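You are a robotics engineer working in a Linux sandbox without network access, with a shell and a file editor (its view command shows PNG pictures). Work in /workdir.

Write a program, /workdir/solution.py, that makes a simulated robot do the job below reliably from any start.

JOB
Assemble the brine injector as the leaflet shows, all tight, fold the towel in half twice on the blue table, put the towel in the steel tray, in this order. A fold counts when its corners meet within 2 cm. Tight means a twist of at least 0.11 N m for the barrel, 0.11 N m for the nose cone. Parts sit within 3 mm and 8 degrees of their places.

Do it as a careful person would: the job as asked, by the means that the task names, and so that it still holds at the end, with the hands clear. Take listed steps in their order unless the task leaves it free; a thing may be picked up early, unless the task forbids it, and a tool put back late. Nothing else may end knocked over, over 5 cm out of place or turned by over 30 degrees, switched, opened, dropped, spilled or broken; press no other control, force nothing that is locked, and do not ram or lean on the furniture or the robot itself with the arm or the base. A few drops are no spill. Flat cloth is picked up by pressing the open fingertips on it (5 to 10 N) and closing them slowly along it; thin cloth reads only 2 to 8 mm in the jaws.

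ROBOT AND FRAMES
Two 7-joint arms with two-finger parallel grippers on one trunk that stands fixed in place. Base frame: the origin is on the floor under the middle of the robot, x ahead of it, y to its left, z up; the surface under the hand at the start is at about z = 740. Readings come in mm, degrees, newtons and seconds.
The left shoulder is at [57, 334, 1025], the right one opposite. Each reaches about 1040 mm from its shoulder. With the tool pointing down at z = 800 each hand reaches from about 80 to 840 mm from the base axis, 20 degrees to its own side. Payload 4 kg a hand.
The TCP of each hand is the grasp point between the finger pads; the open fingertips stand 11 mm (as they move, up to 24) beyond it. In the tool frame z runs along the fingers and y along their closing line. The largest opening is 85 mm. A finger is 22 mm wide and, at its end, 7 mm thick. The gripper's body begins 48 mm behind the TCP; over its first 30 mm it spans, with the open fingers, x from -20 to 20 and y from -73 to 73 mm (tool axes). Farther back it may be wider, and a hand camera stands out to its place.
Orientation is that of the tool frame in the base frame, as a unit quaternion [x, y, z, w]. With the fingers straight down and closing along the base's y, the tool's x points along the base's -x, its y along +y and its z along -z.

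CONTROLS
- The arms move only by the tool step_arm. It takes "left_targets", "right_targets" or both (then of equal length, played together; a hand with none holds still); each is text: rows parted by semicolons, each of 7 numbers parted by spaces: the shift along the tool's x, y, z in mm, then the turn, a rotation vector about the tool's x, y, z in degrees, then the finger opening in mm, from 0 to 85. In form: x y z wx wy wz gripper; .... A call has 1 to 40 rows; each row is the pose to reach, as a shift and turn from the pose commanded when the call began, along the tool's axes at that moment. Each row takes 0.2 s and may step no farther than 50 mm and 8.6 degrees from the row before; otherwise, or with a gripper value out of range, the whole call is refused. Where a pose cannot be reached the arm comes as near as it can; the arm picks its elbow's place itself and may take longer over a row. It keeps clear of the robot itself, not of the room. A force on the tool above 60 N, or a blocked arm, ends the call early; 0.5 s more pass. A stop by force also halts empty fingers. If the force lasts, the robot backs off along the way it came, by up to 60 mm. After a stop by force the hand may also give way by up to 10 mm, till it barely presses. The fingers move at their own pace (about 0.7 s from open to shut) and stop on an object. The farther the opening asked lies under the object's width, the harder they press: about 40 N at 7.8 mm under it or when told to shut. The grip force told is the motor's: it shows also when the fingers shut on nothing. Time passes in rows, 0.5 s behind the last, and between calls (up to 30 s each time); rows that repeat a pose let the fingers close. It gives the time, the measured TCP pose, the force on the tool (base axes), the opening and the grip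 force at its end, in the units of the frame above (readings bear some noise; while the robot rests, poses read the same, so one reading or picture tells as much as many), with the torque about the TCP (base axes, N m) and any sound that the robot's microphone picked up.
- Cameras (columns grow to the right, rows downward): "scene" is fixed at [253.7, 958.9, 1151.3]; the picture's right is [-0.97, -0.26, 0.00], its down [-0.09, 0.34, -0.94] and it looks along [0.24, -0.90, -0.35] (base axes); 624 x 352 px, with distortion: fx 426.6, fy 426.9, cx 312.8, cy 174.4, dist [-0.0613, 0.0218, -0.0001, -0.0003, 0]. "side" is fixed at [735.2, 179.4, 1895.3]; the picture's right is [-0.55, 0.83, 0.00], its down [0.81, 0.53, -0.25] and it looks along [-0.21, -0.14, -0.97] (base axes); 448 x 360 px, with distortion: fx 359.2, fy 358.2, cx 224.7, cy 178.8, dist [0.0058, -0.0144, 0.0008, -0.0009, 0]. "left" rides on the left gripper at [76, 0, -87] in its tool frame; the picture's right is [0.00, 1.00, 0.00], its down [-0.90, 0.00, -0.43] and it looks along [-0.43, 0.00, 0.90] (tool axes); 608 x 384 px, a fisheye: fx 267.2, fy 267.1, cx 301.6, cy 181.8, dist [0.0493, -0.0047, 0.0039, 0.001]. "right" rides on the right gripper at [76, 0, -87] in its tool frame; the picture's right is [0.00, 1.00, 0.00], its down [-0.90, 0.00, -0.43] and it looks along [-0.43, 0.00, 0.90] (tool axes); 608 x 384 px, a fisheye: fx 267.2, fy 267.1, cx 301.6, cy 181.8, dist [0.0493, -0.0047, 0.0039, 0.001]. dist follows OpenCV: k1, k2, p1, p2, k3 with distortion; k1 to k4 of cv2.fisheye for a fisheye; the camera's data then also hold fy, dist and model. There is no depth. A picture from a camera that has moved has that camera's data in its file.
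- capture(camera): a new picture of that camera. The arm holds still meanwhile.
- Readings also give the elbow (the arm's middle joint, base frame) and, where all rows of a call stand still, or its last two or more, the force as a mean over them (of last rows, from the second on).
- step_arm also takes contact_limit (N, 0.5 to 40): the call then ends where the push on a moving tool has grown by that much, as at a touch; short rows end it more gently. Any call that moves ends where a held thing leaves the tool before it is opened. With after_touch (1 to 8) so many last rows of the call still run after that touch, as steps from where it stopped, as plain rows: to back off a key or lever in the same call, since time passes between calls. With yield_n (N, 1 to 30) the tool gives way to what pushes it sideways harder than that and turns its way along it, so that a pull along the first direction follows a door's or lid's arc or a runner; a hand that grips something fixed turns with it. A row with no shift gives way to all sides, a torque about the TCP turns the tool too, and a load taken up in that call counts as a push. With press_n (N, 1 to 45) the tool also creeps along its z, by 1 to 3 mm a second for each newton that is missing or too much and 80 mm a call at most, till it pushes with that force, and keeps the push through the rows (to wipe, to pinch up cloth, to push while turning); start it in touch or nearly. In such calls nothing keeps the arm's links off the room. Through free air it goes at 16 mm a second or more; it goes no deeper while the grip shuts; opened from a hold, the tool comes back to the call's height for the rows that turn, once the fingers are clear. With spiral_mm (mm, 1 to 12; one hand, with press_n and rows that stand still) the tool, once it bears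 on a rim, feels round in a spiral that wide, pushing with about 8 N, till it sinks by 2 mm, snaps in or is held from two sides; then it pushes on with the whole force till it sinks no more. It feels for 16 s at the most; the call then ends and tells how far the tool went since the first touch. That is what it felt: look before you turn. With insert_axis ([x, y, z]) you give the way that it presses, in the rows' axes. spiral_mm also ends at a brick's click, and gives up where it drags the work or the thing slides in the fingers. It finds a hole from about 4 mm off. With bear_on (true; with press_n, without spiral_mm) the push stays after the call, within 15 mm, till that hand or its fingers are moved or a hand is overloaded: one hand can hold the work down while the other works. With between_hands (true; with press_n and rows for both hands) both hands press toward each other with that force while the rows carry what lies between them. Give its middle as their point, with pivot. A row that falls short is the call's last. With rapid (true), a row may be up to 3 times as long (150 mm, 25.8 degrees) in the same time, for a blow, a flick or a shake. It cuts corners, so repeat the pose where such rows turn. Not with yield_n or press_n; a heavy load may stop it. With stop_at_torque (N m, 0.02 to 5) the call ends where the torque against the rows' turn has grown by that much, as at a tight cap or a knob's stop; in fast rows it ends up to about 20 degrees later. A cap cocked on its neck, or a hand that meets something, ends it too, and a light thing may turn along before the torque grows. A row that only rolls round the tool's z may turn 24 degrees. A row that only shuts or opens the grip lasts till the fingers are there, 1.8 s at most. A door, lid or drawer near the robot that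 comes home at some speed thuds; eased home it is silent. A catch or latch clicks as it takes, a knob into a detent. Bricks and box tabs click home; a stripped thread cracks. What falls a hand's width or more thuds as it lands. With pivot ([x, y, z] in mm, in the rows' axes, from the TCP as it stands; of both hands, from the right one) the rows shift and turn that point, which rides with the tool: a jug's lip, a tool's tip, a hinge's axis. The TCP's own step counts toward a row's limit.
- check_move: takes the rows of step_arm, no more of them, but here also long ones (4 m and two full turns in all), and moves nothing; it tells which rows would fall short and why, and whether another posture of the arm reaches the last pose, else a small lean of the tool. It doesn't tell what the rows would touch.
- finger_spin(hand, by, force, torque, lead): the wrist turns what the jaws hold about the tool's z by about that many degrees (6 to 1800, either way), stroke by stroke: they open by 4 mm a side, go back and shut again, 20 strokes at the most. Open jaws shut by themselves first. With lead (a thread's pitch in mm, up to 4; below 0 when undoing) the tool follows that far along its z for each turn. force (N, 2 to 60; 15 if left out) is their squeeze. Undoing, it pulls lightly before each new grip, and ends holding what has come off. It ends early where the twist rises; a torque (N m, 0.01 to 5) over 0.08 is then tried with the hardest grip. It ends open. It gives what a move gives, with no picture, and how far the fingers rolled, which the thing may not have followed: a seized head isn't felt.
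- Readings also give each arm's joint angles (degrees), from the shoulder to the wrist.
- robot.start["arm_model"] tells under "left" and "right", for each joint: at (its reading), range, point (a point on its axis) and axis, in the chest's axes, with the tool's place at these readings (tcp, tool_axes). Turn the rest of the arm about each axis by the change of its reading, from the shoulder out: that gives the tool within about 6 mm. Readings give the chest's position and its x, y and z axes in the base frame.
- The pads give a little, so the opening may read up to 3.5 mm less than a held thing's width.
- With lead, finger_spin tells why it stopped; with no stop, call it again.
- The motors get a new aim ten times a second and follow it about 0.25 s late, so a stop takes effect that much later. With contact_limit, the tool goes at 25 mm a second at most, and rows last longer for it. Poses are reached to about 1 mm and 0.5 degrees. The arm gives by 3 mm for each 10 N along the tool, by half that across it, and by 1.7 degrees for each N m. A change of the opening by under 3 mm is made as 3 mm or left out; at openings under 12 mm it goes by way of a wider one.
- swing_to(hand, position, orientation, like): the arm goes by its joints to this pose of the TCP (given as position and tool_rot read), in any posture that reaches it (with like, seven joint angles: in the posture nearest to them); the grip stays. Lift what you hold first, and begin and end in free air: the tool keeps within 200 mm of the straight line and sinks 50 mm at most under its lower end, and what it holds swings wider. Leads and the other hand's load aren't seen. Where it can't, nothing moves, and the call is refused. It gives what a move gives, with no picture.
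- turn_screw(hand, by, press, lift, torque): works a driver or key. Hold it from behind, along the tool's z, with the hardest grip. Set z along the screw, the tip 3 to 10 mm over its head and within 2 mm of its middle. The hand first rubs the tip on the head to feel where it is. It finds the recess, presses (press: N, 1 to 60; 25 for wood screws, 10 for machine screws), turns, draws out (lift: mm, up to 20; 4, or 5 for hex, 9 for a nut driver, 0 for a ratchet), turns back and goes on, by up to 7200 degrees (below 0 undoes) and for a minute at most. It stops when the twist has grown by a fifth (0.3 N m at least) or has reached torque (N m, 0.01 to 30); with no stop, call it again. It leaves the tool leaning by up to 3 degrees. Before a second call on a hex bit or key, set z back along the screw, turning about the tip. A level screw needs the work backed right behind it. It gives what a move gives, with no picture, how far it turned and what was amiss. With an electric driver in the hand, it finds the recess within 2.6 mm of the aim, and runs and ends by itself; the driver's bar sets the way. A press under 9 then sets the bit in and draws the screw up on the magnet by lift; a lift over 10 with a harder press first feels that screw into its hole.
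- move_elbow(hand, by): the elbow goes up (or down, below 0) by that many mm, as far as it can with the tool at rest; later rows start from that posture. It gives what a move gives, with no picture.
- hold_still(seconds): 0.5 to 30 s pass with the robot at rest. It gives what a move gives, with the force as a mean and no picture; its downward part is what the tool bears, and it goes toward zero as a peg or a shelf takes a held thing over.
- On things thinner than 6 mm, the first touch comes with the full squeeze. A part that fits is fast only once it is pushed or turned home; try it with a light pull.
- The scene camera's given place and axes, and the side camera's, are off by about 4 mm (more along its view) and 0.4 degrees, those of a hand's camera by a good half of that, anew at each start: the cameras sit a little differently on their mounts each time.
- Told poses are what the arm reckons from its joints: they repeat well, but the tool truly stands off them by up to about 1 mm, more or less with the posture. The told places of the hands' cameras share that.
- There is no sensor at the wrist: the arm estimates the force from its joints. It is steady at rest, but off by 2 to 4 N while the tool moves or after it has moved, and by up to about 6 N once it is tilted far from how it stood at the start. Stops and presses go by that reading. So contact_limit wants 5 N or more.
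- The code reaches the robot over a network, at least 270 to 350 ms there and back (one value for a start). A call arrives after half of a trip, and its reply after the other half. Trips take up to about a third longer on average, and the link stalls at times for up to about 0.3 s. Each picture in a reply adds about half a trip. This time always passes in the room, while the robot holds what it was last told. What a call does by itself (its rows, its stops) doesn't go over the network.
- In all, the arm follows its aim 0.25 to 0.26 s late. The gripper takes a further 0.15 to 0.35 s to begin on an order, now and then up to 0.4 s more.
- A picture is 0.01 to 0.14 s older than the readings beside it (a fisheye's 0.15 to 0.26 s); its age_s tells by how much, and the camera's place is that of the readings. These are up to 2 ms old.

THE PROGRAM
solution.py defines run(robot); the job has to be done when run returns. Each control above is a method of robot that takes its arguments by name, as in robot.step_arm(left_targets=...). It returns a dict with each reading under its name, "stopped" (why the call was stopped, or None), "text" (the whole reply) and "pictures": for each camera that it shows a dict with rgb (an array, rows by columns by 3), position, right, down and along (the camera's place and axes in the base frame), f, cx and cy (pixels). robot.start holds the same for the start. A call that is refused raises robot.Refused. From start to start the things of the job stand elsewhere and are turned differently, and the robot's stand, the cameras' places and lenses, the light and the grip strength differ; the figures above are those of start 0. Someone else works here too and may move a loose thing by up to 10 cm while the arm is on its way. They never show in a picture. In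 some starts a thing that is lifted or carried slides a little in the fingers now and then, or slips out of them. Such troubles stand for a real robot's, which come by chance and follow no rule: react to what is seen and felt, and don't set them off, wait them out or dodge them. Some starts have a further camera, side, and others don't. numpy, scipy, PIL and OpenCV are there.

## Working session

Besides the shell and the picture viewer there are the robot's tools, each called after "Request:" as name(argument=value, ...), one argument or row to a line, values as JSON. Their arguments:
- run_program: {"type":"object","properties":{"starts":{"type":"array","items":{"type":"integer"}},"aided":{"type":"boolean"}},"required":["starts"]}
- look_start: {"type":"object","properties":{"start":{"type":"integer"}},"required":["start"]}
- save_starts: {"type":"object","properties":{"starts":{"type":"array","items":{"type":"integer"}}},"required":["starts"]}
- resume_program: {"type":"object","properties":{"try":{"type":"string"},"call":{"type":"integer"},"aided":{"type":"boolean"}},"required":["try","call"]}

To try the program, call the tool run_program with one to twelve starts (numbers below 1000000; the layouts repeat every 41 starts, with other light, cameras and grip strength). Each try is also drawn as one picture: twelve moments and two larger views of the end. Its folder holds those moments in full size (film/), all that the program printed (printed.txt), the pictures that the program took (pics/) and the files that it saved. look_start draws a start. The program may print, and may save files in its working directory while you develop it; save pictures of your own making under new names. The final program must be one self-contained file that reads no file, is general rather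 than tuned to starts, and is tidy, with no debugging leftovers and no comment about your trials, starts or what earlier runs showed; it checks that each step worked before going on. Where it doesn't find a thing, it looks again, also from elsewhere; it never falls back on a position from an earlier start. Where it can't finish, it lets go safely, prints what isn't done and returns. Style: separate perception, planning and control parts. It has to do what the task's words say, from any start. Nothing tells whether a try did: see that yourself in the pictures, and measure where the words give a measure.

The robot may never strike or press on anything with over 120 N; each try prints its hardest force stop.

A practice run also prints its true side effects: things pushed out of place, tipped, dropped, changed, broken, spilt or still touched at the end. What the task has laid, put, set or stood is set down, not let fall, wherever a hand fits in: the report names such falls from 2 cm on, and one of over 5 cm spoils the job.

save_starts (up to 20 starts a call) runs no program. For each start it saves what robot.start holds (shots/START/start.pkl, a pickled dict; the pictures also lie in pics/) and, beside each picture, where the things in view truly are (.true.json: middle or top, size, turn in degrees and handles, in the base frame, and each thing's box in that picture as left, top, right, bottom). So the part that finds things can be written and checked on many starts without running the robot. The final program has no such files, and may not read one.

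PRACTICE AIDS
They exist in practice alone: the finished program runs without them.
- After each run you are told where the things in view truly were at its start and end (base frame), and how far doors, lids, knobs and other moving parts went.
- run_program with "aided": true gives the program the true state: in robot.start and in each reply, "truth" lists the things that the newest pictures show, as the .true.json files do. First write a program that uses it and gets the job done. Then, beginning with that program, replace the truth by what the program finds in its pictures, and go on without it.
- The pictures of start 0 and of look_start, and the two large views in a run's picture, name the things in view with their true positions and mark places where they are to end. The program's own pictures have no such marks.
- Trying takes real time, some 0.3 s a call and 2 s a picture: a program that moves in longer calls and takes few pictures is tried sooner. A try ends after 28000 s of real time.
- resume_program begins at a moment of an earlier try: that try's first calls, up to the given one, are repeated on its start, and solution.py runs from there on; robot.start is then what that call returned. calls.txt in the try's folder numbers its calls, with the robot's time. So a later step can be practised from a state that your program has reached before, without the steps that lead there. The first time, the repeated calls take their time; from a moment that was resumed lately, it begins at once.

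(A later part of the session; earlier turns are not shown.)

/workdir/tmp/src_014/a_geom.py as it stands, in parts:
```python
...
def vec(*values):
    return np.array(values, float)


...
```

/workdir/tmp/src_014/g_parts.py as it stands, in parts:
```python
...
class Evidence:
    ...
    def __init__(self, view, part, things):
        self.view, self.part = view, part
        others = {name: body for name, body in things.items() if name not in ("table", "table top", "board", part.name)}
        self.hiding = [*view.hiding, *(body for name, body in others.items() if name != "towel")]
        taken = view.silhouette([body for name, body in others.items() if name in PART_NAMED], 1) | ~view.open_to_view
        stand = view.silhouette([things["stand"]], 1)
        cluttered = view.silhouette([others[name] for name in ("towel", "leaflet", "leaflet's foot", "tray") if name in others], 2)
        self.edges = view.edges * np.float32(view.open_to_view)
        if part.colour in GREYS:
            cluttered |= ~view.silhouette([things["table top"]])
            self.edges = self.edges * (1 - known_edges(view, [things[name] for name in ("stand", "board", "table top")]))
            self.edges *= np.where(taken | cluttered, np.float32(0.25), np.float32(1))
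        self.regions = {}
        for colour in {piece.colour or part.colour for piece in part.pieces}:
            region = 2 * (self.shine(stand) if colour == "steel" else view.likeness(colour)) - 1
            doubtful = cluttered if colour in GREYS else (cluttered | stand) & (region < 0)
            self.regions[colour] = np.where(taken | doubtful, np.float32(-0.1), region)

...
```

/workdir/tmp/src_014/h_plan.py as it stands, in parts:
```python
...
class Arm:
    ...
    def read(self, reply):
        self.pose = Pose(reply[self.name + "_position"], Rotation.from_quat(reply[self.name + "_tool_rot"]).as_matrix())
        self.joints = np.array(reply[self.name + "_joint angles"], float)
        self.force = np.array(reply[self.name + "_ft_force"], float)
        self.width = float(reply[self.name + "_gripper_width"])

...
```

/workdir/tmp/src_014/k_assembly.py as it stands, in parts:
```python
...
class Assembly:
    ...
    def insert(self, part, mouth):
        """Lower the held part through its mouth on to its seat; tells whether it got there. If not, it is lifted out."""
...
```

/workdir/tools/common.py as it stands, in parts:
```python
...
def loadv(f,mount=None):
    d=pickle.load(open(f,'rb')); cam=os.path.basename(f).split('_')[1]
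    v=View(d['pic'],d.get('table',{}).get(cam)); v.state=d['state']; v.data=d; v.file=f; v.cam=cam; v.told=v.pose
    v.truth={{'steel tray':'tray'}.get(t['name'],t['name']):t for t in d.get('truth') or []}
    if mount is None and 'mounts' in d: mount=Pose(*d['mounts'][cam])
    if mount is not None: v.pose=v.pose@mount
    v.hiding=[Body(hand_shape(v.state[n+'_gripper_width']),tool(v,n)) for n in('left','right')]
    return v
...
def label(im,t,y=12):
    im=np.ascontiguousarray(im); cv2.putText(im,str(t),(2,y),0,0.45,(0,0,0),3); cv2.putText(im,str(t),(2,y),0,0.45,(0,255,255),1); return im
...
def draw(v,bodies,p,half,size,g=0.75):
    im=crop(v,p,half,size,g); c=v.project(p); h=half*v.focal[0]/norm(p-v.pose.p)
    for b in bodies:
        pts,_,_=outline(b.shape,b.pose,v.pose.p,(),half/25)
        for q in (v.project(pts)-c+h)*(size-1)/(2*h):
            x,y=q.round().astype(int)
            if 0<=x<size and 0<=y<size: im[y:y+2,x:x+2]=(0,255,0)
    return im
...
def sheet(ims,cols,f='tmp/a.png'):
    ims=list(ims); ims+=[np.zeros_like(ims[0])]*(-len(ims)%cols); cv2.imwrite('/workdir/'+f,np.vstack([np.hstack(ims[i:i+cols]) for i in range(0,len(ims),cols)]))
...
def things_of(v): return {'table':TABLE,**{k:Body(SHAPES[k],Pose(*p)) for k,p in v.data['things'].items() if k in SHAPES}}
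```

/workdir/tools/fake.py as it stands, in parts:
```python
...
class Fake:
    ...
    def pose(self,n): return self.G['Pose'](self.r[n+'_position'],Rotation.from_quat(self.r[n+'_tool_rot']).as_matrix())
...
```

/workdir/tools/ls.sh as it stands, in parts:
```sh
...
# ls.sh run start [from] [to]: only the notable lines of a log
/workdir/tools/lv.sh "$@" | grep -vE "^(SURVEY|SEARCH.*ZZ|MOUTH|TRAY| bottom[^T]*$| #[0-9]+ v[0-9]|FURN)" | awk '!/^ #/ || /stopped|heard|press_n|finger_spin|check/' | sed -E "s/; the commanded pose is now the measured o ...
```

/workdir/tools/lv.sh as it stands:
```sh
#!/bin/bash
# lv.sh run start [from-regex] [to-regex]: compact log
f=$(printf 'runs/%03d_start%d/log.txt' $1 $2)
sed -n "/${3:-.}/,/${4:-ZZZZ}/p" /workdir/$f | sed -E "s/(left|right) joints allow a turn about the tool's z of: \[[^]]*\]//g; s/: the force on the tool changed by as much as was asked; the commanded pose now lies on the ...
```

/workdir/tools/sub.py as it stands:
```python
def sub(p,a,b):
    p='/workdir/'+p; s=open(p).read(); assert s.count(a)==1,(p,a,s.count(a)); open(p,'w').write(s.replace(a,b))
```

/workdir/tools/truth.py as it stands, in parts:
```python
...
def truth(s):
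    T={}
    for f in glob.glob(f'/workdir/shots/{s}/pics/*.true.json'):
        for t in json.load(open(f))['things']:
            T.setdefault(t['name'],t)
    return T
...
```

View /workdir/tmp/a.png

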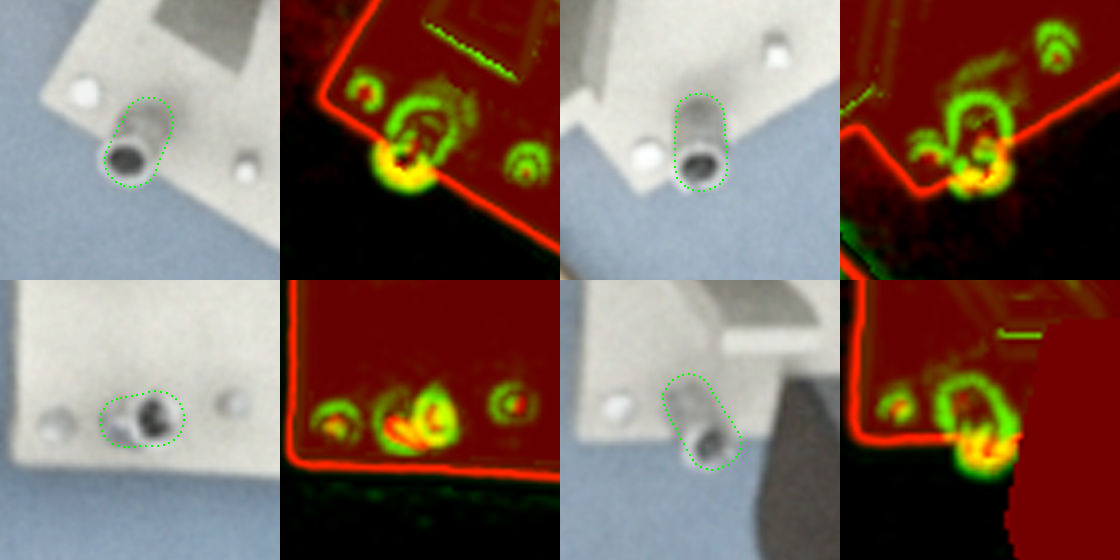

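```bash
cd /workdir && cat > tmp/s28c.py <<'E'
exec(open('/workdir/tools/common.py').read())
ims=[]
for n,p in ((1,(686,-65,746)),(20,(686,-65,746)),(22,(506,-136,746)),(25,(529,-186,746)),(30,(644,-238,746)),(35,(725,-277,746))):
    v=loadv(glob.glob('/workdir/runs/014_start28/v%03d*.pkl'%n)[0]); p=vec(*p)
    th=things_of(loadv(glob.glob('/workdir/runs/014_start28/v%03d*.pkl'%max(n,8))[0]))
    im=draw(v,[th['tray'],th["leaflet's foot"]],p,130,380); cv2.circle(im,(190,190),22,(0,0,255),1)
    ims.append(label(im,n)); print(th['tray'].pose.p, v.truth.get('tray'))
sheet(ims,3)
E
rm -f tmp/a.png; python tmp/s28c.py; grep -n "def find_towel" -A28 src/g_towel.py; cat src/d_view.py | sed -n 1,157p
```

```text
[ 579.62 -330.22  740.  ] {'name': 'steel tray', 'centre': [582.0, -321.0, 752.0], 'size': [215.0, 255.0, 25.0], 'yaw': -116.0, 'tilt': 0, 'foot_top_z': [740.0, 765.0]}
[ 579.62 -330.22  740.  ] {'name': 'steel tray', 'centre': [582.0, -321.0, 752.0], 'size': [215.0, 255.0, 25.0], 'yaw': -116.0, 'tilt': 0, 'foot_top_z': [740.0, 765.0]}
[ 579.62 -330.22  740.  ] {'name': 'steel tray', 'centre': [582.0, -321.0, 752.0], 'size': [215.0, 255.0, 25.0], 'yaw': -116.0, 'tilt': 0, 'foot_top_z': [740.0, 765.0]}
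[ 579.62 -330.22  740.  ] {'name': 'steel tray', 'centre': [582.0, -321.0, 752.0], 'size': [215.0, 255.0, 25.0], 'yaw': -116.0, 'tilt': 0, 'foot_top_z': [740.0, 765.0]}
[ 579.62 -330.22  740.  ] {'name': 'steel tray', 'centre': [582.0, -321.0, 752.0], 'size': [215.0, 255.0, 25.0], 'yaw': -116.0, 'tilt': 0, 'foot_top_z': [740.0, 765.0]}
[ 579.62 -330.22  740.  ] {'name': 'steel tray', 'centre': [582.0, -321.0, 752.0], 'size': [215.0, 255.0, 25.0], 'yaw': -116.0, 'tilt': 0, 'foot_top_z': [740.0, 765.0]}

# ---------------------------------------------------------------------------
# Perception: pictures and colours
# ---------------------------------------------------------------------------

TABLE_BLUE = vec(0.55, 0.665, 0.82)


def over(value, level, width):
    """A soft step from 0 to 1 around the level."""
    return np.clip(0.5 + (value - level) / (2 * width), 0, 1)


def under(value, level, width):
    return 1 - over(value, level, width)


def hue_within(u, v, low, high, strength):
    """Tints whose direction in the plane of u and v lies between two angles, and that are at least so strong."""
    off = np.abs(wrap(np.degrees(np.arctan2(v, u)) - (low + high) / 2))
    return under(off, (high - low) / 2, 6) * over(np.hypot(u, v), strength, 0.3 * strength)


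# u = log(red / green), v = log(blue / green), light = 1 for white.
COLOURS = {
    "blue": lambda u, v, light: hue_within(u, v, 105, 160, 0.15) * over(light, 0.22, 0.06),
    "wood": lambda u, v, light: hue_within(u, v, -80, -35, 0.14) * under(np.hypot(u, v), 0.52, 0.1),
    "white": lambda u, v, light: under(np.hypot(u, v), 0.15, 0.06) * over(light, 0.55, 0.15),
    "purple": lambda u, v, light: hue_within(u, v, 30, 100, 0.3) * over(light, 0.11, 0.05),
    "red": lambda u, v, light: hue_within(u, v, -22, 24, 0.36) * over(light, 0.12, 0.05),
    "orange": lambda u, v, light: hue_within(u, v, -59, -26, 0.52) * over(light, 0.2, 0.06),
    "yellow": lambda u, v, light: hue_within(u, v, -102, -69, 0.56) * over(light, 0.22, 0.08),
    "brass": lambda u, v, light: hue_within(u, v, -90, -58, 0.56) * over(light, 0.12, 0.05),
    "green": lambda u, v, light: hue_within(u, v, -178, -108, 0.22) * over(light, 0.13, 0.05),
    "stripe": lambda u, v, light: over(u, 0.28, 0.17),
    "cloth": lambda u, v, light: over(u - v, -0.16, 0.12),
    "black": lambda u, v, light: under(light, 0.46, 0.1) * under(np.hypot(u, v), 0.18, 0.06),
    "steel": lambda u, v, light: under(np.hypot(u, v), 0.16, 0.06) * over(light, 0.25, 0.15),
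}
GREYS = ("white", "black", "steel")


def disc(radius):
    return cv2.getStructuringElement(cv2.MORPH_ELLIPSE, (2 * radius + 1,) * 2)


class View:
    """A picture with its camera."""

    def __init__(self, picture, table_colour=None):
        self.hiding = []
        self.rgb = np.ascontiguousarray(picture["rgb"]).astype(np.uint8)
        axes = np.array([picture["right"], picture["down"], picture["along"]], float).T
        self.pose = Pose(picture["position"], Rotation.from_matrix(axes).as_matrix())
        self.focal = vec(picture["f"], picture.get("fy", picture["f"]))
        self.centre = vec(picture["cx"], picture["cy"])
        self.dist = np.array(picture.get("dist", np.zeros(5)), float)
        self.fisheye = picture.get("model") == "fisheye"
        self.table_colour = self._table_colour(table_colour)
        colours = self.rgb.astype(np.float32) * np.float32(TABLE_BLUE / self.table_colour)
        smooth = cv2.GaussianBlur(colours, (0, 0), 0.8)
        self.light = smooth.mean(2)
        self.tint = np.log((smooth[..., ::2] + 0.02) / (smooth[..., 1:2] + 0.02))
        self.shades = cv2.GaussianBlur(colours, (0, 0), 0.5) @ np.float32([[45, 150, 60], [45, -150, 60], [45, 0, -120]])
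        self._likeness = {}

    def _table_colour(self, known):
        """The table's colour in this picture; it sets the white balance and the brightness."""
        pixels = cv2.blur(self.rgb, (5, 5))[::4, ::4].reshape(-1, 3) + 1.0
        pixels = pixels[pixels[:, 1] > 50]
        tints = np.log(pixels[:, ::2] / pixels[:, 1:2])
        if known is not None:
            near = np.linalg.norm(tints - np.log(known[::2] / known[1]), axis=1) < 0.09
            return known * np.median(pixels[near, 1]) / known[1] if near.sum() > 600 else known
        blueness = tints[:, 1] - tints[:, 0]
        mode = np.median(tints[blueness > np.percentile(blueness, 80)], axis=0)
        for _ in range(5):
            near = np.linalg.norm(tints - mode, axis=1) < 0.1
            mode = tints[near].mean(0)
        return np.median(pixels[near], axis=0)

    def likeness(self, colour):
        """For each pixel, how much it looks like this colour (0 to 1)."""
        if colour not in self._likeness:
            self._likeness = dict(list(self._likeness.items())[-2:])
            self._likeness[colour] = np.float32(COLOURS[colour](self.tint[..., 0], self.tint[..., 1], self.light))
        return self._likeness[colour]

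    def silhouette(self, bodies, grow=0):
        """A mask of the pixels that these bodies cover."""
        mask = np.zeros(self.light.shape, np.uint8)
        for body in bodies:
            for piece in body.shape.pieces:
                points = body.pose @ (piece.vertices if body.shape.extent < 70 else piece.skin)
                depths = (points - self.pose.p) @ self.pose.R[:, 2]
                points = points[depths > np.maximum(0.15 * np.linalg.norm(points - self.pose.p, axis=1), 12)]
                if len(points) > 2:
                    cv2.fillConvexPoly(mask, cv2.convexHull(np.int32(16 * self.project(points))), 1, shift=4)
        return (cv2.dilate(mask, disc(grow)) if grow else mask) > 0

    def without(self, *bodies):
        """This view with whatever these bodies cover left out."""
        view = copy.copy(self)
        view.hiding, view.open_to_view = [*self.hiding, *bodies], self.open_to_view & ~self.silhouette(bodies, 3)
        return view

    def open_to_view(self):
        """A mask of the pixels that show the room rather than a hand."""
        pixels = np.stack(np.meshgrid(*map(np.arange, self.light.shape[::-1])), -1)
        return self.shows(pixels) & ~self.silhouette(self.hiding, 4)

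    def edges(self):
        """How plain an edge is (0 to 1) at each pixel, for six directions across it."""
        dx, dy = (cv2.Sobel(self.shades, cv2.CV_32F, *order, ksize=3) / 4 for order in ((1, 0), (0, 1)))
        slopes = [np.linalg.norm(c * dx + s * dy, axis=-1) for c, s, _ in np.float32([heading(a) for a in range(0, 180, 30)])]
        return np.array([cv2.GaussianBlur(np.clip((slopes[i] - 0.7 * slopes[i - 3] - 3) / 12, 0, 1), (0, 0), 0.9)
                         for i in range(6)], np.float16)

    def shows(self, pixels):
        """Which of these pixels lie in the picture."""
        inside = ((pixels > 3) & (pixels < np.array(self.rgb.shape[1::-1]) - 4)).all(-1)
        return inside & (np.linalg.norm(pixels - self.centre, axis=-1) < 0.47 * self.rgb.shape[1] + 999 * (not self.fisheye))

    def project(self, points):
        """Pixels of points given in the base frame."""
        q = (np.asarray(points, float) - self.pose.p) @ self.pose.R
        k = self.dist
        if self.fisheye:
            r = np.maximum(np.hypot(q[..., 0], q[..., 1]), 1e-9)
            t = np.arctan2(r, q[..., 2])
            t2 = t * t
            xy = q[..., :2] * (t * (1 + t2 * (k[0] + t2 * (k[1] + t2 * (k[2] + t2 * k[3])))) / r)[..., None]
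        else:
            xy = np.clip(q[..., :2] / np.maximum(q[..., 2:], 1e-6), -1.6, 1.6)
            r2 = (xy ** 2).sum(-1, keepdims=True)
            xy = xy * (1 + r2 * (k[0] + r2 * k[1]))
        return xy * self.focal + self.centre

    def rays(self, pixels):
        """Unit directions in the base frame through these pixels."""
        xy = (np.asarray(pixels, float) - self.centre) / self.focal
        rd = np.maximum(np.hypot(xy[..., 0], xy[..., 1]), 1e-9)
        k, t = self.dist, rd.copy()
        for _ in range(10):
            t2 = t * t
            t = rd / (1 + t2 * (k[0] + t2 * (k[1] + (t2 * (k[2] + t2 * k[3]) if self.fisheye else 0))))
        t = t if self.fisheye else np.arctan(t)
        q = np.concatenate([xy * (np.sin(t) / rd)[..., None], np.cos(t)[..., None]], -1)
        return q @ self.pose.R.T

    def on_level(self, pixels, z):
        """Where the rays through these pixels meet the height z."""
        d = self.rays(pixels)
        return self.pose.p + d * ((z - self.pose.p[2]) / np.minimum(d[..., 2:], -1e-3))
```

View /workdir/tmp/a.png

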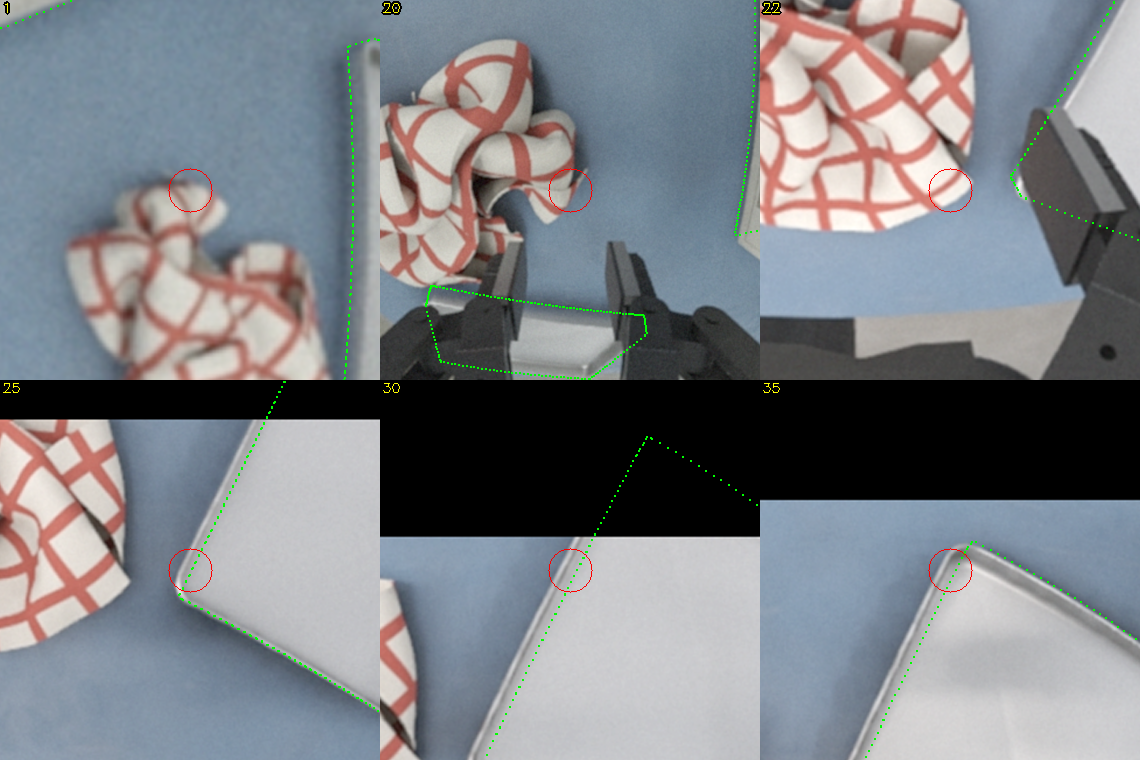

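```bash
cd /workdir && python - <<'E'
import sys; sys.path.insert(0,'tools')
from sub import sub
sub('src/g_parts.py','''"leaflet's foot", "tray") if name in others], 2)''','''"leaflet's foot", "tray") if name in others], 12)''')
E
tools/lv.sh 14 31 | cut -c1-220 | grep -E "^(=====|STEP|PRINT|SEEN|TAKEN|HUNT|SEARCH|INSERT|PRESS|CAUGHT|FELT|SEATED|SPIN|BOARD|TIME|END|FAIL)" | sed -E 's/cpu [0-9.]+ //' | cut -c1-200; cat runs/014_start31/printed.txt
```

```text
SEARCH winged cap [421.8 138.6 748.2] 0.80 truth [421.0, 137.0, 747.0] t0 y81 z[740.0, 755.0]
SEARCH nose cone [555.4 523.5 756. ] 0.79 truth [555.0, 521.0, 756.0] t0 y109 z[740.0, 772.0]
SEARCH piston [346.7 383.8 749.5] 0.95 truth [347.0, 382.0, 749.0] t0 y-145 z[740.0, 759.0]
SEARCH dose collar [673.9 298.8 750.9] 0.82 truth [673.0, 297.0, 750.0] t90 y-25 z[736.0, 763.0]
SEARCH needle guard [413.8 284.8 750.6] 0.88 truth [413.0, 283.0, 747.0] t89 y-133 z[737.0, 756.0]
SEARCH needle [600.2 338.2 781. ] 0.71 truth [600.0, 337.0, 781.0] t0 y-90 z[750.0, 812.0]
SEARCH plunger [666.1 371. 809.5] 0.50 truth [665.0, 370.0, 809.0] t0 y-90 z[750.0, 869.0]
SEARCH wide nozzle [556.5 305.2 752.7] 0.60 truth [556.0, 304.0, 752.0] t76 y-79 z[739.0, 765.0]
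SEARCH barrel [747.9 371.8 756.5] 0.57 truth [747.0, 370.0, 756.0] t90 y-98 z[740.0, 773.0]
SEARCH return spring [519.5 172.5 754.4] 0.77 truth [518.0, 171.0, 754.0] t0 y-72 z[740.0, 768.0]
===== plunger seat t=39
STEP left plunger seat (180, 0) hold [ 0. 0. 115.6] costs [0. 0. 0.] open 21.0 21.0 pick z [-0. 0. -1.] place z [ 0. 0. -1.]
SEEN plunger [666. 370.9 809.5] [-0. -0. 1.] scores 0.59 0.59 truth [665.0, 370.0, 809.0] t0 y-90 z[750.0, 869.0]
TAKEN width 8.0
INSERT True [631.1 220.8 13. ]
SEATED plunger [631.4 221.3 8.6] rise -3.4 sup 0.75 truth [630.0, 220.0, 811.0] t0 y-90 z[752.0, 871.0]
===== dose collar seat t=114
STEP left dose collar aside (0, -55) hold [19.9 0. 12.4] costs [ 2.3 1.6 30.3] open 34.0 34.0 pick z [-0.2 -0.5 -0.9] place z [ 0. 0.6 -0.8]
SEEN dose collar [673.6 298. 750.5] [ 0.4 0.9 -0. ] scores 0.73 0.64 truth [673.0, 297.0, 750.0] t90 y-25 z[736.0, 763.0]
PRINT At the dose collar: the hand got no hold of the dose collar
STEP left dose collar aside (0, 70) hold [-20.6 0. 7.1] costs [ 2.6 2.8 30.2] open 27.0 34.0 pick z [-0.1 -0.3 -0.9] place z [-0.2 -0.2 -0.9]
SEEN dose collar [673.8 298.2 750.5] [0.4 0.9 0. ] scores 0.76 0.89 truth [673.0, 297.0, 750.0] t90 y-25 z[736.0, 763.0]
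PRINT At the dose collar: the hand got no hold of the dose collar
STEP left dose collar aside (0, 70) hold [-20.6 0. 7.1] costs [ 2.6 3.6 30.2] open 27.0 34.0 pick z [-0.1 -0.3 -0.9] place z [-0.2 -0.2 -0.9]
SEEN dose collar [674.2 298.8 750.2] [ 0.4 0.9 -0. ] scores 0.82 0.90 truth [673.0, 297.0, 750.0] t90 y-25 z[736.0, 763.0]
PRINT At the dose collar: the hand got no hold of the dose collar
STEP left dose collar aside (0, 55) hold [-22.4 0. 7.1] costs [ 5.4 2. 30. ] open 34.0 34.0 pick z [-0.2 -0.5 -0.8] place z [-0.4 -0.4 -0.8]
SEEN dose collar [673.9 298.6 749.6] [ 0.4 0.9 -0. ] scores 0.89 0.92 truth [673.0, 297.0, 750.0] t90 y-25 z[736.0, 763.0]
TAKEN width 19.2
STEP left dose collar aside (0, 24) hold [-14.3 0. 28.9] costs [3.3 2.4 4.1] open 34.0 34.0 pick z [ 0.6 0.6 -0.4] place z [-0.1 0.4 -0.9]
SEEN dose collar [489.9 245.4 749.5] [-0.7 -0.7 0.1] scores 0.85 0.87 truth [490.0, 245.0, 750.0] t90 y-45 z[736.0, 763.0]
TAKEN width 19.6
STEP left dose collar seat (0, 12) hold [-3.4 0. 30.1] costs [1.2 0.3 1.1] open 34.0 34.0 pick z [-0.1 0.2 -1. ] place z [-0. 0.2 -1. ]
SEEN dose collar [492.2 247. 747. ] [-0. -0. 1.] scores 0.90 0.78 truth [491.0, 246.0, 747.0] t180 y127 z[740.0, 754.0]
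TAKEN width 19.2
INSERT True [631.7 221.6 52.8]
SEATED dose collar [631.6 221.8 27. ] rise 1.3 sup 0.85 truth [631.0, 220.0, 775.0] t180 y114 z[768.0, 782.0]
===== return spring seat t=339
STEP left return spring seat (0, 0) hold [ 0. 0. 40.6] costs [0.4 0. 2.9] open 26.5 26.5 pick z [ 0. -0. -1.] place z [ 0. 0. -1.]
TAKEN width 12.8
INSERT True [631.1 221.3 44.1]
SEATED return spring [631.1 220.7 40.5] rise 1.3 sup 0.69 truth [630.0, 219.0, 796.0] t0 y21 z[782.0, 810.0]
===== winged cap seat t=400
STEP left winged cap seat (270, 0) hold [ 0. 0. 25.2] costs [2.3 1.9 0. ] open 49.0 49.0 pick z [ 0. 0.1 -1. ] place z [ 0. 0. -1.]
SEEN winged cap [421.7 138.1 747.7] [-0. 0. 1.] scores 0.78 0.88 truth [421.0, 137.0, 747.0] t0 y81 z[740.0, 755.0]
TAKEN width 36.0
INSERT True [631.5 220.8 70.3]
SEATED winged cap [631.2 221. 67.2] rise 0.7 sup 0.76 truth [630.0, 221.0, 817.0] t0 y-90 z[810.0, 825.0]
===== piston seat t=463
STEP left piston seat (0, 12) hold [-4.6 0. 29.9] costs [0.8 0.4 0. ] open 39.0 39.0 pick z [-0.2 -0.1 -1. ] place z [-0.2 -0. -1. ]
SEEN piston [347.3 382.6 749.5] [0. 0. 1.] scores 1.02 0.93 truth [347.0, 382.0, 749.0] t0 y-145 z[740.0, 759.0]
TAKEN width 25.6
CAUGHT
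FELT None
INSERT True [630.9 220.9 120.9]
PRESSED clicks 1 [632.3 220.7 119.8]
SEATED piston [631. 221.2 119.7] rise 2.9 sup 0.98 truth [630.0, 220.0, 868.0] t0 y-159 z[859.0, 878.0]
===== barrel seat t=530
STEP left barrel seat (0, 45) hold [-11. 0. 71.] costs [1.2 0.6 1.4] open 46.0 46.0 pick z [ 0.1 0.7 -0.7] place z [ 0.7 0.2 -0.7]
SEEN barrel [747.4 370. 756.5] [-0.1 -1. 0. ] scores 0.72 0.69 truth [747.0, 370.0, 756.0] t90 y-98 z[740.0, 773.0]
TAKEN width 32.8
INSERT True [630.6 220.9 80. ]
SPIN (707.0, True) {'stopped': 'the twist at the wrist rose to the torque asked for', 't': 676.9, 'fingers rolled': 707.0, 'strokes': 6}
SPIN (2.0, True) {'stopped': 'the twist at the wrist rose to the torque asked for', 't': 689.6, 'fingers rolled': 2.0, 'strokes': 2}
SEATED barrel [630.7 221.3 77.4] rise -0.6 sup 0.73 truth [630.0, 220.0, 856.0] t0 y-163 z[816.0, 896.0]
===== nose cone seat t=692
STEP left nose cone seat (0, 0) hold [ 0. 0. 26.9] costs [0.4 0.2 1.1] open 54.0 54.0 pick z [ 0. -0. -1.] place z [ 0. 0. -1.]
SEEN nose cone [555.1 522.4 755.7] [-0. 0. 1.] scores 0.86 0.81 truth [555.0, 521.0, 756.0] t0 y109 z[740.0, 772.0]
TAKEN width 40.8
INSERT True [630.8 221.3 147.8]
SPIN (722.0, True) {'stopped': 'the twist at the wrist rose to the torque asked for', 't': 813.7, 'fingers rolled': 722.0, 'strokes': 6}
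SPIN (2.0, True) {'stopped': 'the twist at the wrist rose to the torque asked for', 't': 826.5, 'fingers rolled': 2.0, 'strokes': 2}
SEATED nose cone [630.6 221.1 144.4] rise -0.4 sup 0.87 truth [630.0, 220.0, 900.0] t0 y140 z[884.0, 916.0]
===== needle seat t=829
STEP left needle seat (0, 0) hold [ 0. 0. 30.1] costs [0.4 0. 1.3] open 27.0 27.0 pick z [-0. 0. -1.] place z [ 0. 0. -1.]
SEEN needle [600.5 336.7 781. ] [ 0. -0. 1.] scores 0.57 0.57 truth [600.0, 336.0, 781.0] t0 y-90 z[750.0, 812.0]
TAKEN width 14.0
INSERT True [630.7 220.5 170. ]
PRESSED clicks 1 [632.5 220.5 168.4]
SEATED needle [630.5 220.7 167.4] rise -0.2 sup 0.57 truth [630.0, 220.0, 938.0] t0 y-175 z[907.0, 969.0]
===== needle guard seat t=877
STEP left needle guard seat (0, -55) hold [17.6 0. 55.3] costs [1.7 0. 0.7] open 27.0 27.0 pick z [-0.3 0.3 -0.9] place z [ 0.8 0.2 -0.6]
SEEN needle guard [412. 284.9 747. ] [-0.7 0.7 -0. ] scores 0.89 0.85 truth [413.0, 283.0, 747.0] t89 y-133 z[737.0, 756.0]
STEP left needle guard seat (0, 90) hold [-19.6 0. 18.8] costs [2.5 1.7 0.8] open 27.0 27.0 pick z [ 0. -0. -1.] place z [0.9 0.5 0. ]
SEEN needle guard [412.2 284.8 746.9] [-0.7 0.7 -0. ] scores 0.92 0.90 truth [413.0, 283.0, 747.0] t89 y-133 z[737.0, 756.0]
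TAKEN width 13.6
CAUGHT
FELT None
INSERT False [632.6 218.7 233. ]
CAUGHT
FELT None
INSERT False [628.1 218.9 233.4]
PRINT At the needle guard: the needle guard does not go on
STEP left needle guard seat (0, 24) hold [-15.6 0. 56.4] costs [2.4 1.4 0.7] open 27.0 27.0 pick z [-0. -0.9 -0.4] place z [ 0.4 0. -0.9]
SEEN needle guard [459.9 218.3 746.9] [-0. 1. 0.] scores 0.97 0.95 truth [459.0, 217.0, 747.0] t89 y0 z[737.0, 756.0]
TAKEN width 13.6
CAUGHT
FELT None
INSERT True [629.8 219.4 185.2]
PRESSED clicks 1 [631.1 218.9 184.1]
SEATED needle guard [630.5 220.4 183.2] rise 2.5 sup 0.94 truth [630.0, 219.0, 950.0] t0 y-119 z[923.0, 976.0]
===== wide nozzle seat t=1061
STEP left wide nozzle seat (0, 24) hold [-14.4 0. 30.1] costs [1.9 1.5 1.5] open 28.0 28.0 pick z [-0.2 -0.7 -0.7] place z [ 0.4 0. -0.9]
SEEN wide nozzle [558.7 301.9 750.3] [0.2 1. 0.2] scores 0.70 0.71 truth [557.0, 300.0, 752.0] t75 y-44 z[737.0, 767.0]
STEP left wide nozzle seat (0, 35) hold [-17.8 0. 28.3] costs [2.5 0.5 2.5] open 28.0 28.0 pick z [-0.1 -0.7 -0.7] place z [ 0.6 0.2 -0.8]
SEEN wide nozzle [558.8 301.6 751.2] [0.2 0.9 0.3] scores 0.71 0.77 truth [557.0, 300.0, 752.0] t75 y-44 z[737.0, 767.0]
TAKEN width 14.8
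PRINT At the wide nozzle: the left hand lost what it held
HUNT wide nozzle [497.2 273.7 838.9] truth [512.0, 243.0, 748.0] t90 y169 z[737.0, 758.0]
SEARCH wide nozzle [512.6 244.1 747.4] 0.87 truth [512.0, 243.0, 748.0] t90 y169 z[737.0, 758.0]
STEP left wide nozzle seat (0, 35) hold [-18.7 0. 29.5] costs [3.1 0.9 1.4] open 28.0 28.0 pick z [-0.2 -0.8 -0.6] place z [ 0.6 0.2 -0.8]
SEEN wide nozzle [512.6 243.8 747.1] [0.2 1. 0. ] scores 0.81 0.86 truth [512.0, 243.0, 748.0] t90 y169 z[737.0, 758.0]
TAKEN width 14.8
PRINT At the wide nozzle: the left hand lost what it held
HUNT wide nozzle [545. 219.7 863.1] truth [519.0, 230.0, 760.0] t0 y138 z[740.0, 780.0]
SEARCH wide nozzle [519.7 231.7 760. ] 0.91 truth [519.0, 230.0, 760.0] t0 y138 z[740.0, 780.0]
STEP left wide nozzle seat (0, 12) hold [-2.6 0. 32.3] costs [0.6 0. 0.7] open 28.0 28.0 pick z [ 0.2 0.1 -1. ] place z [ 0.2 0. -1. ]
SEEN wide nozzle [520.1 230.9 760. ] [-0. 0. 1.] scores 0.61 0.62 truth [519.0, 230.0, 760.0] t0 y138 z[740.0, 780.0]
TIMEUP
PRINT time up
At the dose collar: the hand got no hold of the dose collar
At the dose collar: the hand got no hold of the dose collar
At the dose collar: the hand got no hold of the dose collar
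At the needle guard: the needle guard does not go on
At the wide nozzle: the left hand lost what it held
At the wide nozzle: the left hand lost what it held
time up
```

```bash
cd /workdir && tools/lv.sh 14 31 "===== dose collar" "TAKEN" | cut -c1-200 | grep -v "pkl"; tools/lv.sh 14 31 "===== wide nozzle" | cut -c1-260 | grep -v pkl
```

```text
===== dose collar seat t=114
STEP cpu 7.5 left dose collar aside (0, -55) hold [19.9 0. 12.4] costs [ 2.3 1.6 30.3] open 34.0 34.0 pick z [-0.2 -0.5 -0.9] place z [ 0. 0.6 -0.8]
 #48 t=125.8 l [661.9 294.5 822.2] F[-1.3 -0.5 -0.1] w25.6 rows 7 q11 
 #51 t=129.8 l [685.6 324.6 809. ] F[ 1.1 -1. 1.5] w34.4 rows 10 q38 
SEEN dose collar [673.6 298. 750.5] [ 0.4 0.9 -0. ] scores 0.73 0.64 truth [673.0, 297.0, 750.0] t90 y-25 z[736.0, 763.0]
 #53 t=132.2 l [686.9 326.1 807.7] F[ 0.7 -0.9 0.7] w34.4 rows 1 q6 
 #54 t=134.7 l [678.4 307. 777.1] F[ 1.6 -0.4 1.5] w34.4 cl8 rows 8 q8 
 #55 t=137.2 l [676.9 304.8 775.2] F[-0.2 -1.3 2. ] w34.4 cl6.0 rows 6 q0 stopped in row 6 (left hand) TOUCH 
 #56 t=138.3 l [677.2 305. 775.2] F[ 0.3 -1.1 1.4] w34.4 rows 1 q0 
 #57 t=140.4 l [688. 329.2 811.6] F[ 0.1 -1.7 1.3] w34.4 rows 6 q11 
PRINT At the dose collar: the hand got no hold of the dose collar
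STEP cpu 6.8 left dose collar aside (0, 70) hold [-20.6 0. 7.1] costs [ 2.6 2.8 30.2] open 27.0 34.0 pick z [-0.1 -0.3 -0.9] place z [-0.2 -0.2 -0.9]
 #59 t=151.0 l [667.1 308.7 820.6] F[-0.2 -1.1 1.3] w34.4 rows 10 q59 
 #61 check left hand would fall short: row 23, 24, 25, 26, 27, 28, 29, 30, 31, 32 (row 23: joint 7 at its end (1 is at the shoulder); short by 1.0 mm and 74.0 degrees; another posture of the arm reach
 #62 swing_to t=164.6 l [652.5 354. 863.1] F[ 0. -0.3 0.9] w34.4 q225 dq 3
 #63 swing_to t=166.0 l [679.9 311.7 812.8] F[ 0.5 -1.4 0.3] w34.4 q6 dq 3
 #64 t=167.5 l [680. 312.1 813.3] F[ 0.2 -1.1 0.7] w27.6 rows 1 q0 
SEEN dose collar [673.8 298.2 750.5] [0.4 0.9 0. ] scores 0.76 0.89 truth [673.0, 297.0, 750.0] t90 y-25 z[736.0, 763.0]
 #66 t=171.0 l [675. 300.9 779. ] F[ 1.3 -0.2 0.8] w27.6 cl8 rows 8 q5 
 #67 t=173.3 l [674.6 299.2 775.9] F[ 0.7 -1.2 1.1] w27.6 cl6.0 rows 6 q0 stopped in row 6 (left hand) TOUCH 
 #68 t=174.4 l [674.8 299.2 775.9] F[ 1.1 -1.5 0.8] w27.6 rows 1 q0 
 #69 t=176.4 l [680.9 313.5 818.8] F[ 0.9 -0.8 0.1] w27.6 rows 6 q6 
PRINT At the dose collar: the hand got no hold of the dose collar
STEP cpu 7.7 left dose collar aside (0, 70) hold [-20.6 0. 7.1] costs [ 2.6 3.6 30.2] open 27.0 34.0 pick z [-0.1 -0.3 -0.9] place z [-0.2 -0.2 -0.9]
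 #71 t=187.9 l [657.3 389.8 805.6] F[ 1.8 -1.7 0.6] w27.6 rows 10 q29 
 #74 t=192.0 l [680.1 312.5 812.9] F[-0.2 -1.1 0.8] w27.6 rows 10 q28 
SEEN dose collar [674.2 298.8 750.2] [ 0.4 0.9 -0. ] scores 0.82 0.90 truth [673.0, 297.0, 750.0] t90 y-25 z[736.0, 763.0]
 #76 t=195.5 l [675.5 301.6 778.4] F[ 0. -1. 1.8] w27.6 cl8 rows 8 q4 
 #77 t=197.9 l [675. 299.9 775.9] F[ 0.4 -0.6 1.5] w27.6 cl6.0 rows 6 q0 stopped in row 6 (left hand) TOUCH 
 #78 t=199.0 l [674.5 301.4 775.9] F[ 0.2 -1.1 0.5] w27.6 rows 1 q0 
 #79 t=201.0 l [681. 315.9 818. ] F[ 0.9 -1.2 0.5] w27.6 rows 6 q6 
PRINT At the dose collar: the hand got no hold of the dose collar
STEP cpu 7.3 left dose collar aside (0, 55) hold [-22.4 0. 7.1] costs [ 5.4 2. 30. ] open 34.0 34.0 pick z [-0.2 -0.5 -0.8] place z [-0.4 -0.4 -0.8]
 #81 t=210.9 l [676.5 312.1 821.2] F[ 0. -0.6 1. ] w27.6 rows 5 q23 
 #84 t=214.6 l [685.3 322.3 808.9] F[ 1.4 -0.5 0.4] w34.4 rows 8 q38 
SEEN dose collar [673.9 298.6 749.6] [ 0.4 0.9 -0. ] scores 0.89 0.92 truth [673.0, 297.0, 750.0] t90 y-25 z[736.0, 763.0]
 #86 t=218.1 l [676.9 303.9 778.8] F[ 1. -0.5 1.4] w34.4 cl8 rows 8 q6 
 #87 t=220.1 l [673.7 299.4 771.8] F[ 1.2 -1.3 0.5] w34.4 cl6.0 rows 6 q2 
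 #88 t=221.6 l [673.9 299.4 771.9] F[ 1.8 -1.1 1.3] w19.2 rows 1 q0 
 #89 t=223.7 l [673.4 300. 811.7] F[ 0.9 -0.1 -0.4] w19.2 rows 6 q3 
TAKEN width 19.2
===== wide nozzle seat t=1061
STEP cpu 0.7 left wide nozzle seat (0, 24) hold [-14.4 0. 30.1] costs [1.9 1.5 1.5] open 28.0 28.0 pick z [-0.2 -0.7 -0.7] place z [ 0.4 0. -0.9]
 #384 t=1067.6 l [558. 317.8 823.3] F[ 0. -0.8 -0.8] w26.8 rows 15 q54 
 #387 t=1071.7 l [565.7 350.9 804.9] F[ 1.5 -1.3 -0.7] w26.4 rows 10 q37 
SEEN wide nozzle [558.7 301.9 750.3] [0.2 1. 0.2] scores 0.70 0.71 truth [557.0, 300.0, 752.0] t75 y-44 z[737.0, 767.0]
STEP cpu 0.4 left wide nozzle seat (0, 35) hold [-17.8 0. 28.3] costs [2.5 0.5 2.5] open 28.0 28.0 pick z [-0.1 -0.7 -0.7] place z [ 0.6 0.2 -0.8]
 #390 t=1074.8 l [567.4 342.4 804.1] F[ 0.5 -0.3 -0.2] w26.4 rows 2 q4 
SEEN wide nozzle [558.8 301.6 751.2] [0.2 0.9 0.3] scores 0.71 0.77 truth [557.0, 300.0, 752.0] t75 y-44 z[737.0, 767.0]
 #392 t=1077.2 l [566. 335.4 810.4] F[ 1.1 -0.8 -1.1] w26.4 rows 2 q5 
 #393 t=1079.9 l [560.6 309.3 777.4] F[ 1.6 -1.4 -0.8] w26.4 cl8 rows 9 q6 
 #394 t=1081.9 l [559.8 304.5 770.5] F[ 0.5 -0.5 0. ] w26.4 cl6.0 rows 6 q1 
 #395 t=1083.6 l [559.9 304.6 770.7] F[ 0.7 -0.8 0.2] w14.8 rows 1 q0 
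 #396 t=1085.7 l [559.7 304.1 810.7] F[ 1.8 -0.6 -2. ] w14.8 rows 6 q3 
TAKEN width 14.8
 #398 t=1088.1 l [497.2 273.7 838.9] F[ 1.1 -0.8 -1.1] w0.0 r [631. 26.3 872.6] F[0.4 1.3 0.3] w85.2 rows 18 q23 stopped in row 4 (left hand): the held thing left the tool; the commanded pose is now the measured one 
PRINT At the wide nozzle: the left hand lost what it held
HUNT wide nozzle [497.2 273.7 838.9] truth [512.0, 243.0, 748.0] t90 y169 z[737.0, 758.0]
 #400 t=1092.4 l [446.6 273.4 931.2] F[-0.1 -1.1 -2.7] w84.8 rows 15 q121 
SEARCH wide nozzle [512.6 244.1 747.4] 0.87 cpu 0.5 truth [512.0, 243.0, 748.0] t90 y169 z[737.0, 758.0]
STEP cpu 0.5 left wide nozzle seat (0, 35) hold [-18.7 0. 29.5] costs [3.1 0.9 1.4] open 28.0 28.0 pick z [-0.2 -0.8 -0.6] place z [ 0.6 0.2 -0.8]
 #403 t=1097.1 l [506.3 255.8 818.3] F[-0.2 0.9 -0.5] w84.8 rows 9 q50 
 #406 t=1102.2 l [522.5 292.9 794.5] F[ 1.1 -1.2 -1.6] w28.4 rows 13 q78 
SEEN wide nozzle [512.6 243.8 747.1] [0.2 1. 0. ] scores 0.81 0.86 truth [512.0, 243.0, 748.0] t90 y169 z[737.0, 758.0]
 #408 t=1106.1 l [516. 259.5 770.3] F[ 1.2 -1.2 -0.3] w28.4 cl8 rows 9 q6 
 #409 t=1108.2 l [514. 253.7 766.1] F[ 2.4 -1.1 -0.8] w28.4 cl6.0 rows 6 q1 
 #410 t=1109.8 l [514.1 253.9 766.3] F[ 2.2 -1.2 -0.1] w14.8 rows 1 q0 
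 #411 t=1111.9 l [514. 253.7 806.3] F[ 1.1 -2.1 -0.7] w14.8 rows 6 q4 
TAKEN width 14.8
 #413 t=1117.7 l [545. 219.7 863.1] F[ 0.1 -0.5 -0.4] w0.0 r [632.3 23.3 868.5] F[-0.5 1.6 -0.5] w85.2 rows 22 q96 heard: thud stopped in row 21 (left hand): the held thing left the tool; the commanded pose is now the measured one 
PRINT At the wide nozzle: the left hand lost what it held
HUNT wide nozzle [545. 219.7 863.1] truth [519.0, 230.0, 760.0] t0 y138 z[740.0, 780.0]
 #415 t=1123.4 l [493.8 219.6 931.1] F[-0.8 -0.9 -1.7] w85.2 rows 22 q80 
SEARCH wide nozzle [519.7 231.7 760. ] 0.91 cpu 0.5 truth [519.0, 230.0, 760.0] t0 y138 z[740.0, 780.0]
STEP cpu 0.7 left wide nozzle seat (0, 12) hold [-2.6 0. 32.3] costs [0.6 0. 0.7] open 28.0 28.0 pick z [ 0.2 0.1 -1. ] place z [ 0.2 0. -1. ]
 #418 t=1128.0 l [509.8 240.2 830.3] F[-0.7 1. -0.7] w85.2 rows 7 q36 
 #421 t=1132.7 l [508.8 222.4 828.7] F[-1.8 0.3 -2.1] w28.0 rows 14 q64 
SEEN wide nozzle [520.1 230.9 760. ] [-0. 0. 1.] scores 0.61 0.62 truth [519.0, 230.0, 760.0] t0 y138 z[740.0, 780.0]
TIMEUP
PRINT time up
```

```bash
cd /workdir && cat src/i_control.py
```

```text
# ---------------------------------------------------------------------------
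# Control: moves and pictures
# ---------------------------------------------------------------------------

class Trouble(Exception):
    """A step did not go as planned; it may be tried again."""


class Blocked(Trouble):
    """A move was not begun, for want of a way."""


class Bump(Trouble):
    """An arm met something on its way."""


class Slip(Trouble):
    """What a hand held has left it."""


class Failure(Exception):
    """The job can't go on."""


class Rig:
    """The robot, with its two arms and what is known of the things round it."""

    def __init__(self, robot):
        self.robot, self.reply = robot, robot.start
        self.left, self.right = self.arms = Arm(robot.start, "left"), Arm(robot.start, "right")
        self.things = {"table": TABLE}
        self.planner = Planner(self.arms, self.things)
        self.table_colours, self.clicks = {}, 0
        self.chance = np.random.default_rng(0)

    def call(self, control, goals=(), **arguments):
        """Use one of the robot's controls. Returns why it was stopped, or None."""
        try:
            self.reply = getattr(self.robot, control)(**arguments)
        except self.robot.Refused as refusal:
            raise Blocked(f"{control} was refused: {refusal}") from None
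        self.clicks += bool(re.search("heard:.*(click|snap)", self.reply["text"]))
        for arm in self.arms:
            arm.read(self.reply)
            aim = goals[arm].towards(arm.pose, 0.4) if arm in goals else arm.aim
            arm.aim = arm.pose if self.reply["stopped"] or max(aim.gap(arm.pose)) > 1.2 else aim
        for arm in self.arms:
            if arm.load and (arm.width < 2 or "left the tool" in str(self.reply["stopped"])):
                arm.load = None
                raise Slip(f"the {arm.name} hand lost what it held")
        return self.reply["stopped"]

    def view(self, arm, picture):
        view = View(picture, self.table_colours.get(arm.name))
        self.table_colours.setdefault(arm.name, view.table_colour)
        view.pose = view.pose @ arm.mount
        view.hiding = [Body(hand_shape(a.width), a.pose) for a in self.arms]
        return view

    def look(self, arm):
        return self.view(arm, self.robot.capture(camera=arm.name)["pictures"][arm.name])

    @contextlib.contextmanager
    def avoiding(self, body):
        """Keep the arms out of a room whose contents are not known yet."""
        self.things["unknown"] = body
        try:
            yield
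        finally:
            del self.things["unknown"]

    @staticmethod
    def rows(arm, track):
        steps = [(arm.aim.inverse() @ pose, opening) for pose, opening in track]
        return "; ".join(" ".join(f"{value:.2f}" for value in (*step.p, *rotvec(step.R), opening)) for step, opening in steps)

    def play(self, tracks, **options):
        """Run rows of (pose, opening), given for each arm that moves. Returns why they were stopped, or None."""
        for first in range(0, len(next(iter(tracks.values()))), 40):
            targets, goals = {}, {}
            for arm, track in tracks.items():
                targets[arm.name + "_targets"] = self.rows(arm, track[first:first + 40])
                goals[arm], arm.opening = track[first:first + 40][-1]
            stopped = self.call("step_arm", goals, **targets, **options)
            if stopped:
                return stopped
        return None

    def in_reach(self, tracks):
        targets = {arm.name + "_targets": self.rows(arm, track[::-math.ceil(len(track) / 40)][::-1]) for arm, track in tracks.items()}
        try:
            text = self.robot.check_move(**targets)["text"]
        except self.robot.Refused:
            return False
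        return "every row is in reach" in text and "fall short" not in text

    def glide(self, ways, openings):
        """Run each arm through its rows of (pose, joints), if they are in reach; tells whether it was done."""
        tracks = {arm: [(pose, openings.get(arm, arm.opening) if i > len(way) - 4 else arm.opening)
                        for i, (pose, _) in enumerate(way + way[-1:])] for arm, way in ways.items()}
        if not self.in_reach(tracks):
            return False
        stopped = self.play(tracks)
        if stopped:
            raise Bump(f"an arm was stopped on its way: {stopped}")
        return all(max(arm.pose.gap(way[-1][0])) < 5 for arm, way in ways.items())

    def follow(self, paths, step=35.0, rest=1, **options):
        """Move each arm on straight lines through the poses of its path, all in the same time."""
        paths = {arm: [arm.aim, *path] for arm, path in paths.items()}
        counts = paces(paths.values(), step, 7.5)
        return self.play({arm: [(pose, arm.opening) for pose in through(path, counts) + path[-1:] * rest]
                          for arm, path in paths.items()}, **options)

    def line(self, arm, *path, **options):
        return self.follow({arm: path}, **options)

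    def feel(self, arm, goal, step=1.5, limit=6.0):
        """Move slowly towards the goal; tells whether something was touched on the way."""
        return bool(self.line(arm, goal, step=step, rest=0, contact_limit=limit)) or norm(goal.p - arm.pose.p) > 2.5

    def creep(self, arm, goal, slow=8.0):
        """The same over a longer way, only the last of it slowly."""
        return self.feel(arm, goal.shifted(slow * unit(arm.pose.p - goal.p)), 5, 8) or self.feel(arm, goal)

    def set_opening(self, arm, opening, pace=85.0):
        count = max(1, math.ceil(abs(opening - arm.width) / pace))
        self.play({arm: [(arm.aim, value) for value in np.linspace(min(arm.width, 85), opening, count + 1)[1:]]})

    def travel(self, arm, goal, opening):
        """Go through free air to a (pose, joints), round whatever is known to stand in the way; tells whether it was done."""
        for detour in (0, 0, 1, 2.5):
            stops, before = self.planner.route(arm, *goal, detour), arm.pose
            if stops is None:
                return False
            rows = self.planner.rows_for(arm, stops)
            if rows and self.glide({arm: rows}, {arm: opening}):
                return True
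            if arm.pose is before and self.swing(arm, stops):
                if abs(opening - arm.opening) > 2:
                    self.set_opening(arm, opening)
                return True
        return False

    def swing(self, arm, stops):
        """Go by the joints through these stops; tells whether the robot took them all."""
        for pose, joints in stops:
            try:
                if max(arm.pose.gap(pose)) > 0.3 and self.call(
                        "swing_to", {arm: pose}, hand=arm.name, position=pose.p.tolist(), like=joints.tolist(),
                        orientation=Rotation.from_matrix(pose.R).as_quat().tolist()):
                    raise Bump(f"the {arm.name} arm was stopped on its way: {self.reply['stopped']}")
            except Blocked:
                return False
        return True

    def travel_both(self, goals, openings):
        """Take both arms to their (pose, joints), at once or in an order that leaves each a way; tells whether it was done."""
        rows = self.planner.rows_for_both(goals)
        if rows and self.glide(rows, openings):
            return True

        def leeway(arm):
            return apart(arm.bulk(*zip(goals[arm]), 85), self.other(arm).claimed()[None])[0]

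        for first, second in itertools.permutations(sorted(self.arms, key=leeway, reverse=True)):
            with first.imagined(*goals[first]):
                possible = self.planner.route(second, *goals[second])
            if possible and all(self.travel(arm, goals[arm], openings.get(arm, arm.opening)) for arm in (first, second)):
                return True
        return False

    def other(self, arm):
        return self.right if arm is self.left else self.left

    def choices(self, arm, poses, costs=0.0):
        """The cheapest few of these poses as (pose, joints), wherever the other arm is now."""
        return Planner([arm], self.things).choices(arm, poses, costs)

    def lead(self, arm, goals, opening, places, ahead=(), stay=False):
        """Take an arm to the first of these (pose, joints) that it gets to, and the other to one of its places.

        The places, poses with their costs, keep clear of the stops ahead too. With stay it moves only if it has to."""
        other = self.other(arm)
        for goal in goals:
            with arm.imagined(*goal, ahead):
                free = stay and apart(arm.claimed()[None], other.claimed()[None])[0] > 25
            if free and self.travel(arm, goal, opening):
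                return
            with arm.imagined(*goal, ahead):
                spots = self.planner.choices(other, *places, 25)
            if any(self.travel_both({arm: goal, other: spot}, {arm: opening}) for spot in spots):
                return
        raise Blocked(f"the {arm.name} arm has no way to where it is needed")

    def aside(self, arm, spot):
        """Places for an idle arm, out of the way to a spot and out of its picture."""
        side, yaw = arm.kinematics.outward, bearing(-arm.pose.R[:, 0] + arm.pose.R[:, 2])
        places = lattice((-90, -170, -260), (350, 420, 500), (1060, 1110), range(-90, 91, 30))
        x, y = np.clip(spot[0], 420, 560), side * np.clip(side * spot[1], -330, 200)
        poses = [Pose(vec(x + dx, y + side * dy, z), down(yaw + dyaw)) for dx, dy, z, dyaw in places]
        return poses, np.abs(places - places[3]).sum(1) / 150

    def let_go(self):
        """Lower whatever is still held till it bears on something, open the fingers and raise them."""
        for arm in self.arms:
            with contextlib.suppress(Trouble):
                if arm.opening == 0 and arm.width > 0.9:
                    self.feel(arm, arm.pose.shifted((TABLE_Z + 25 - arm.pose.p[2]) * Z), 4)
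                    arm.load = None
                    self.set_opening(arm, min(arm.width + 12, 85), 4)
                if arm.pose.p[2] < TABLE_Z + 280:
                    drawn_back = arm.pose @ Pose(-45 * Z)
                    self.line(arm, drawn_back, drawn_back.shifted(60 * Z), step=5, contact_limit=10)
```

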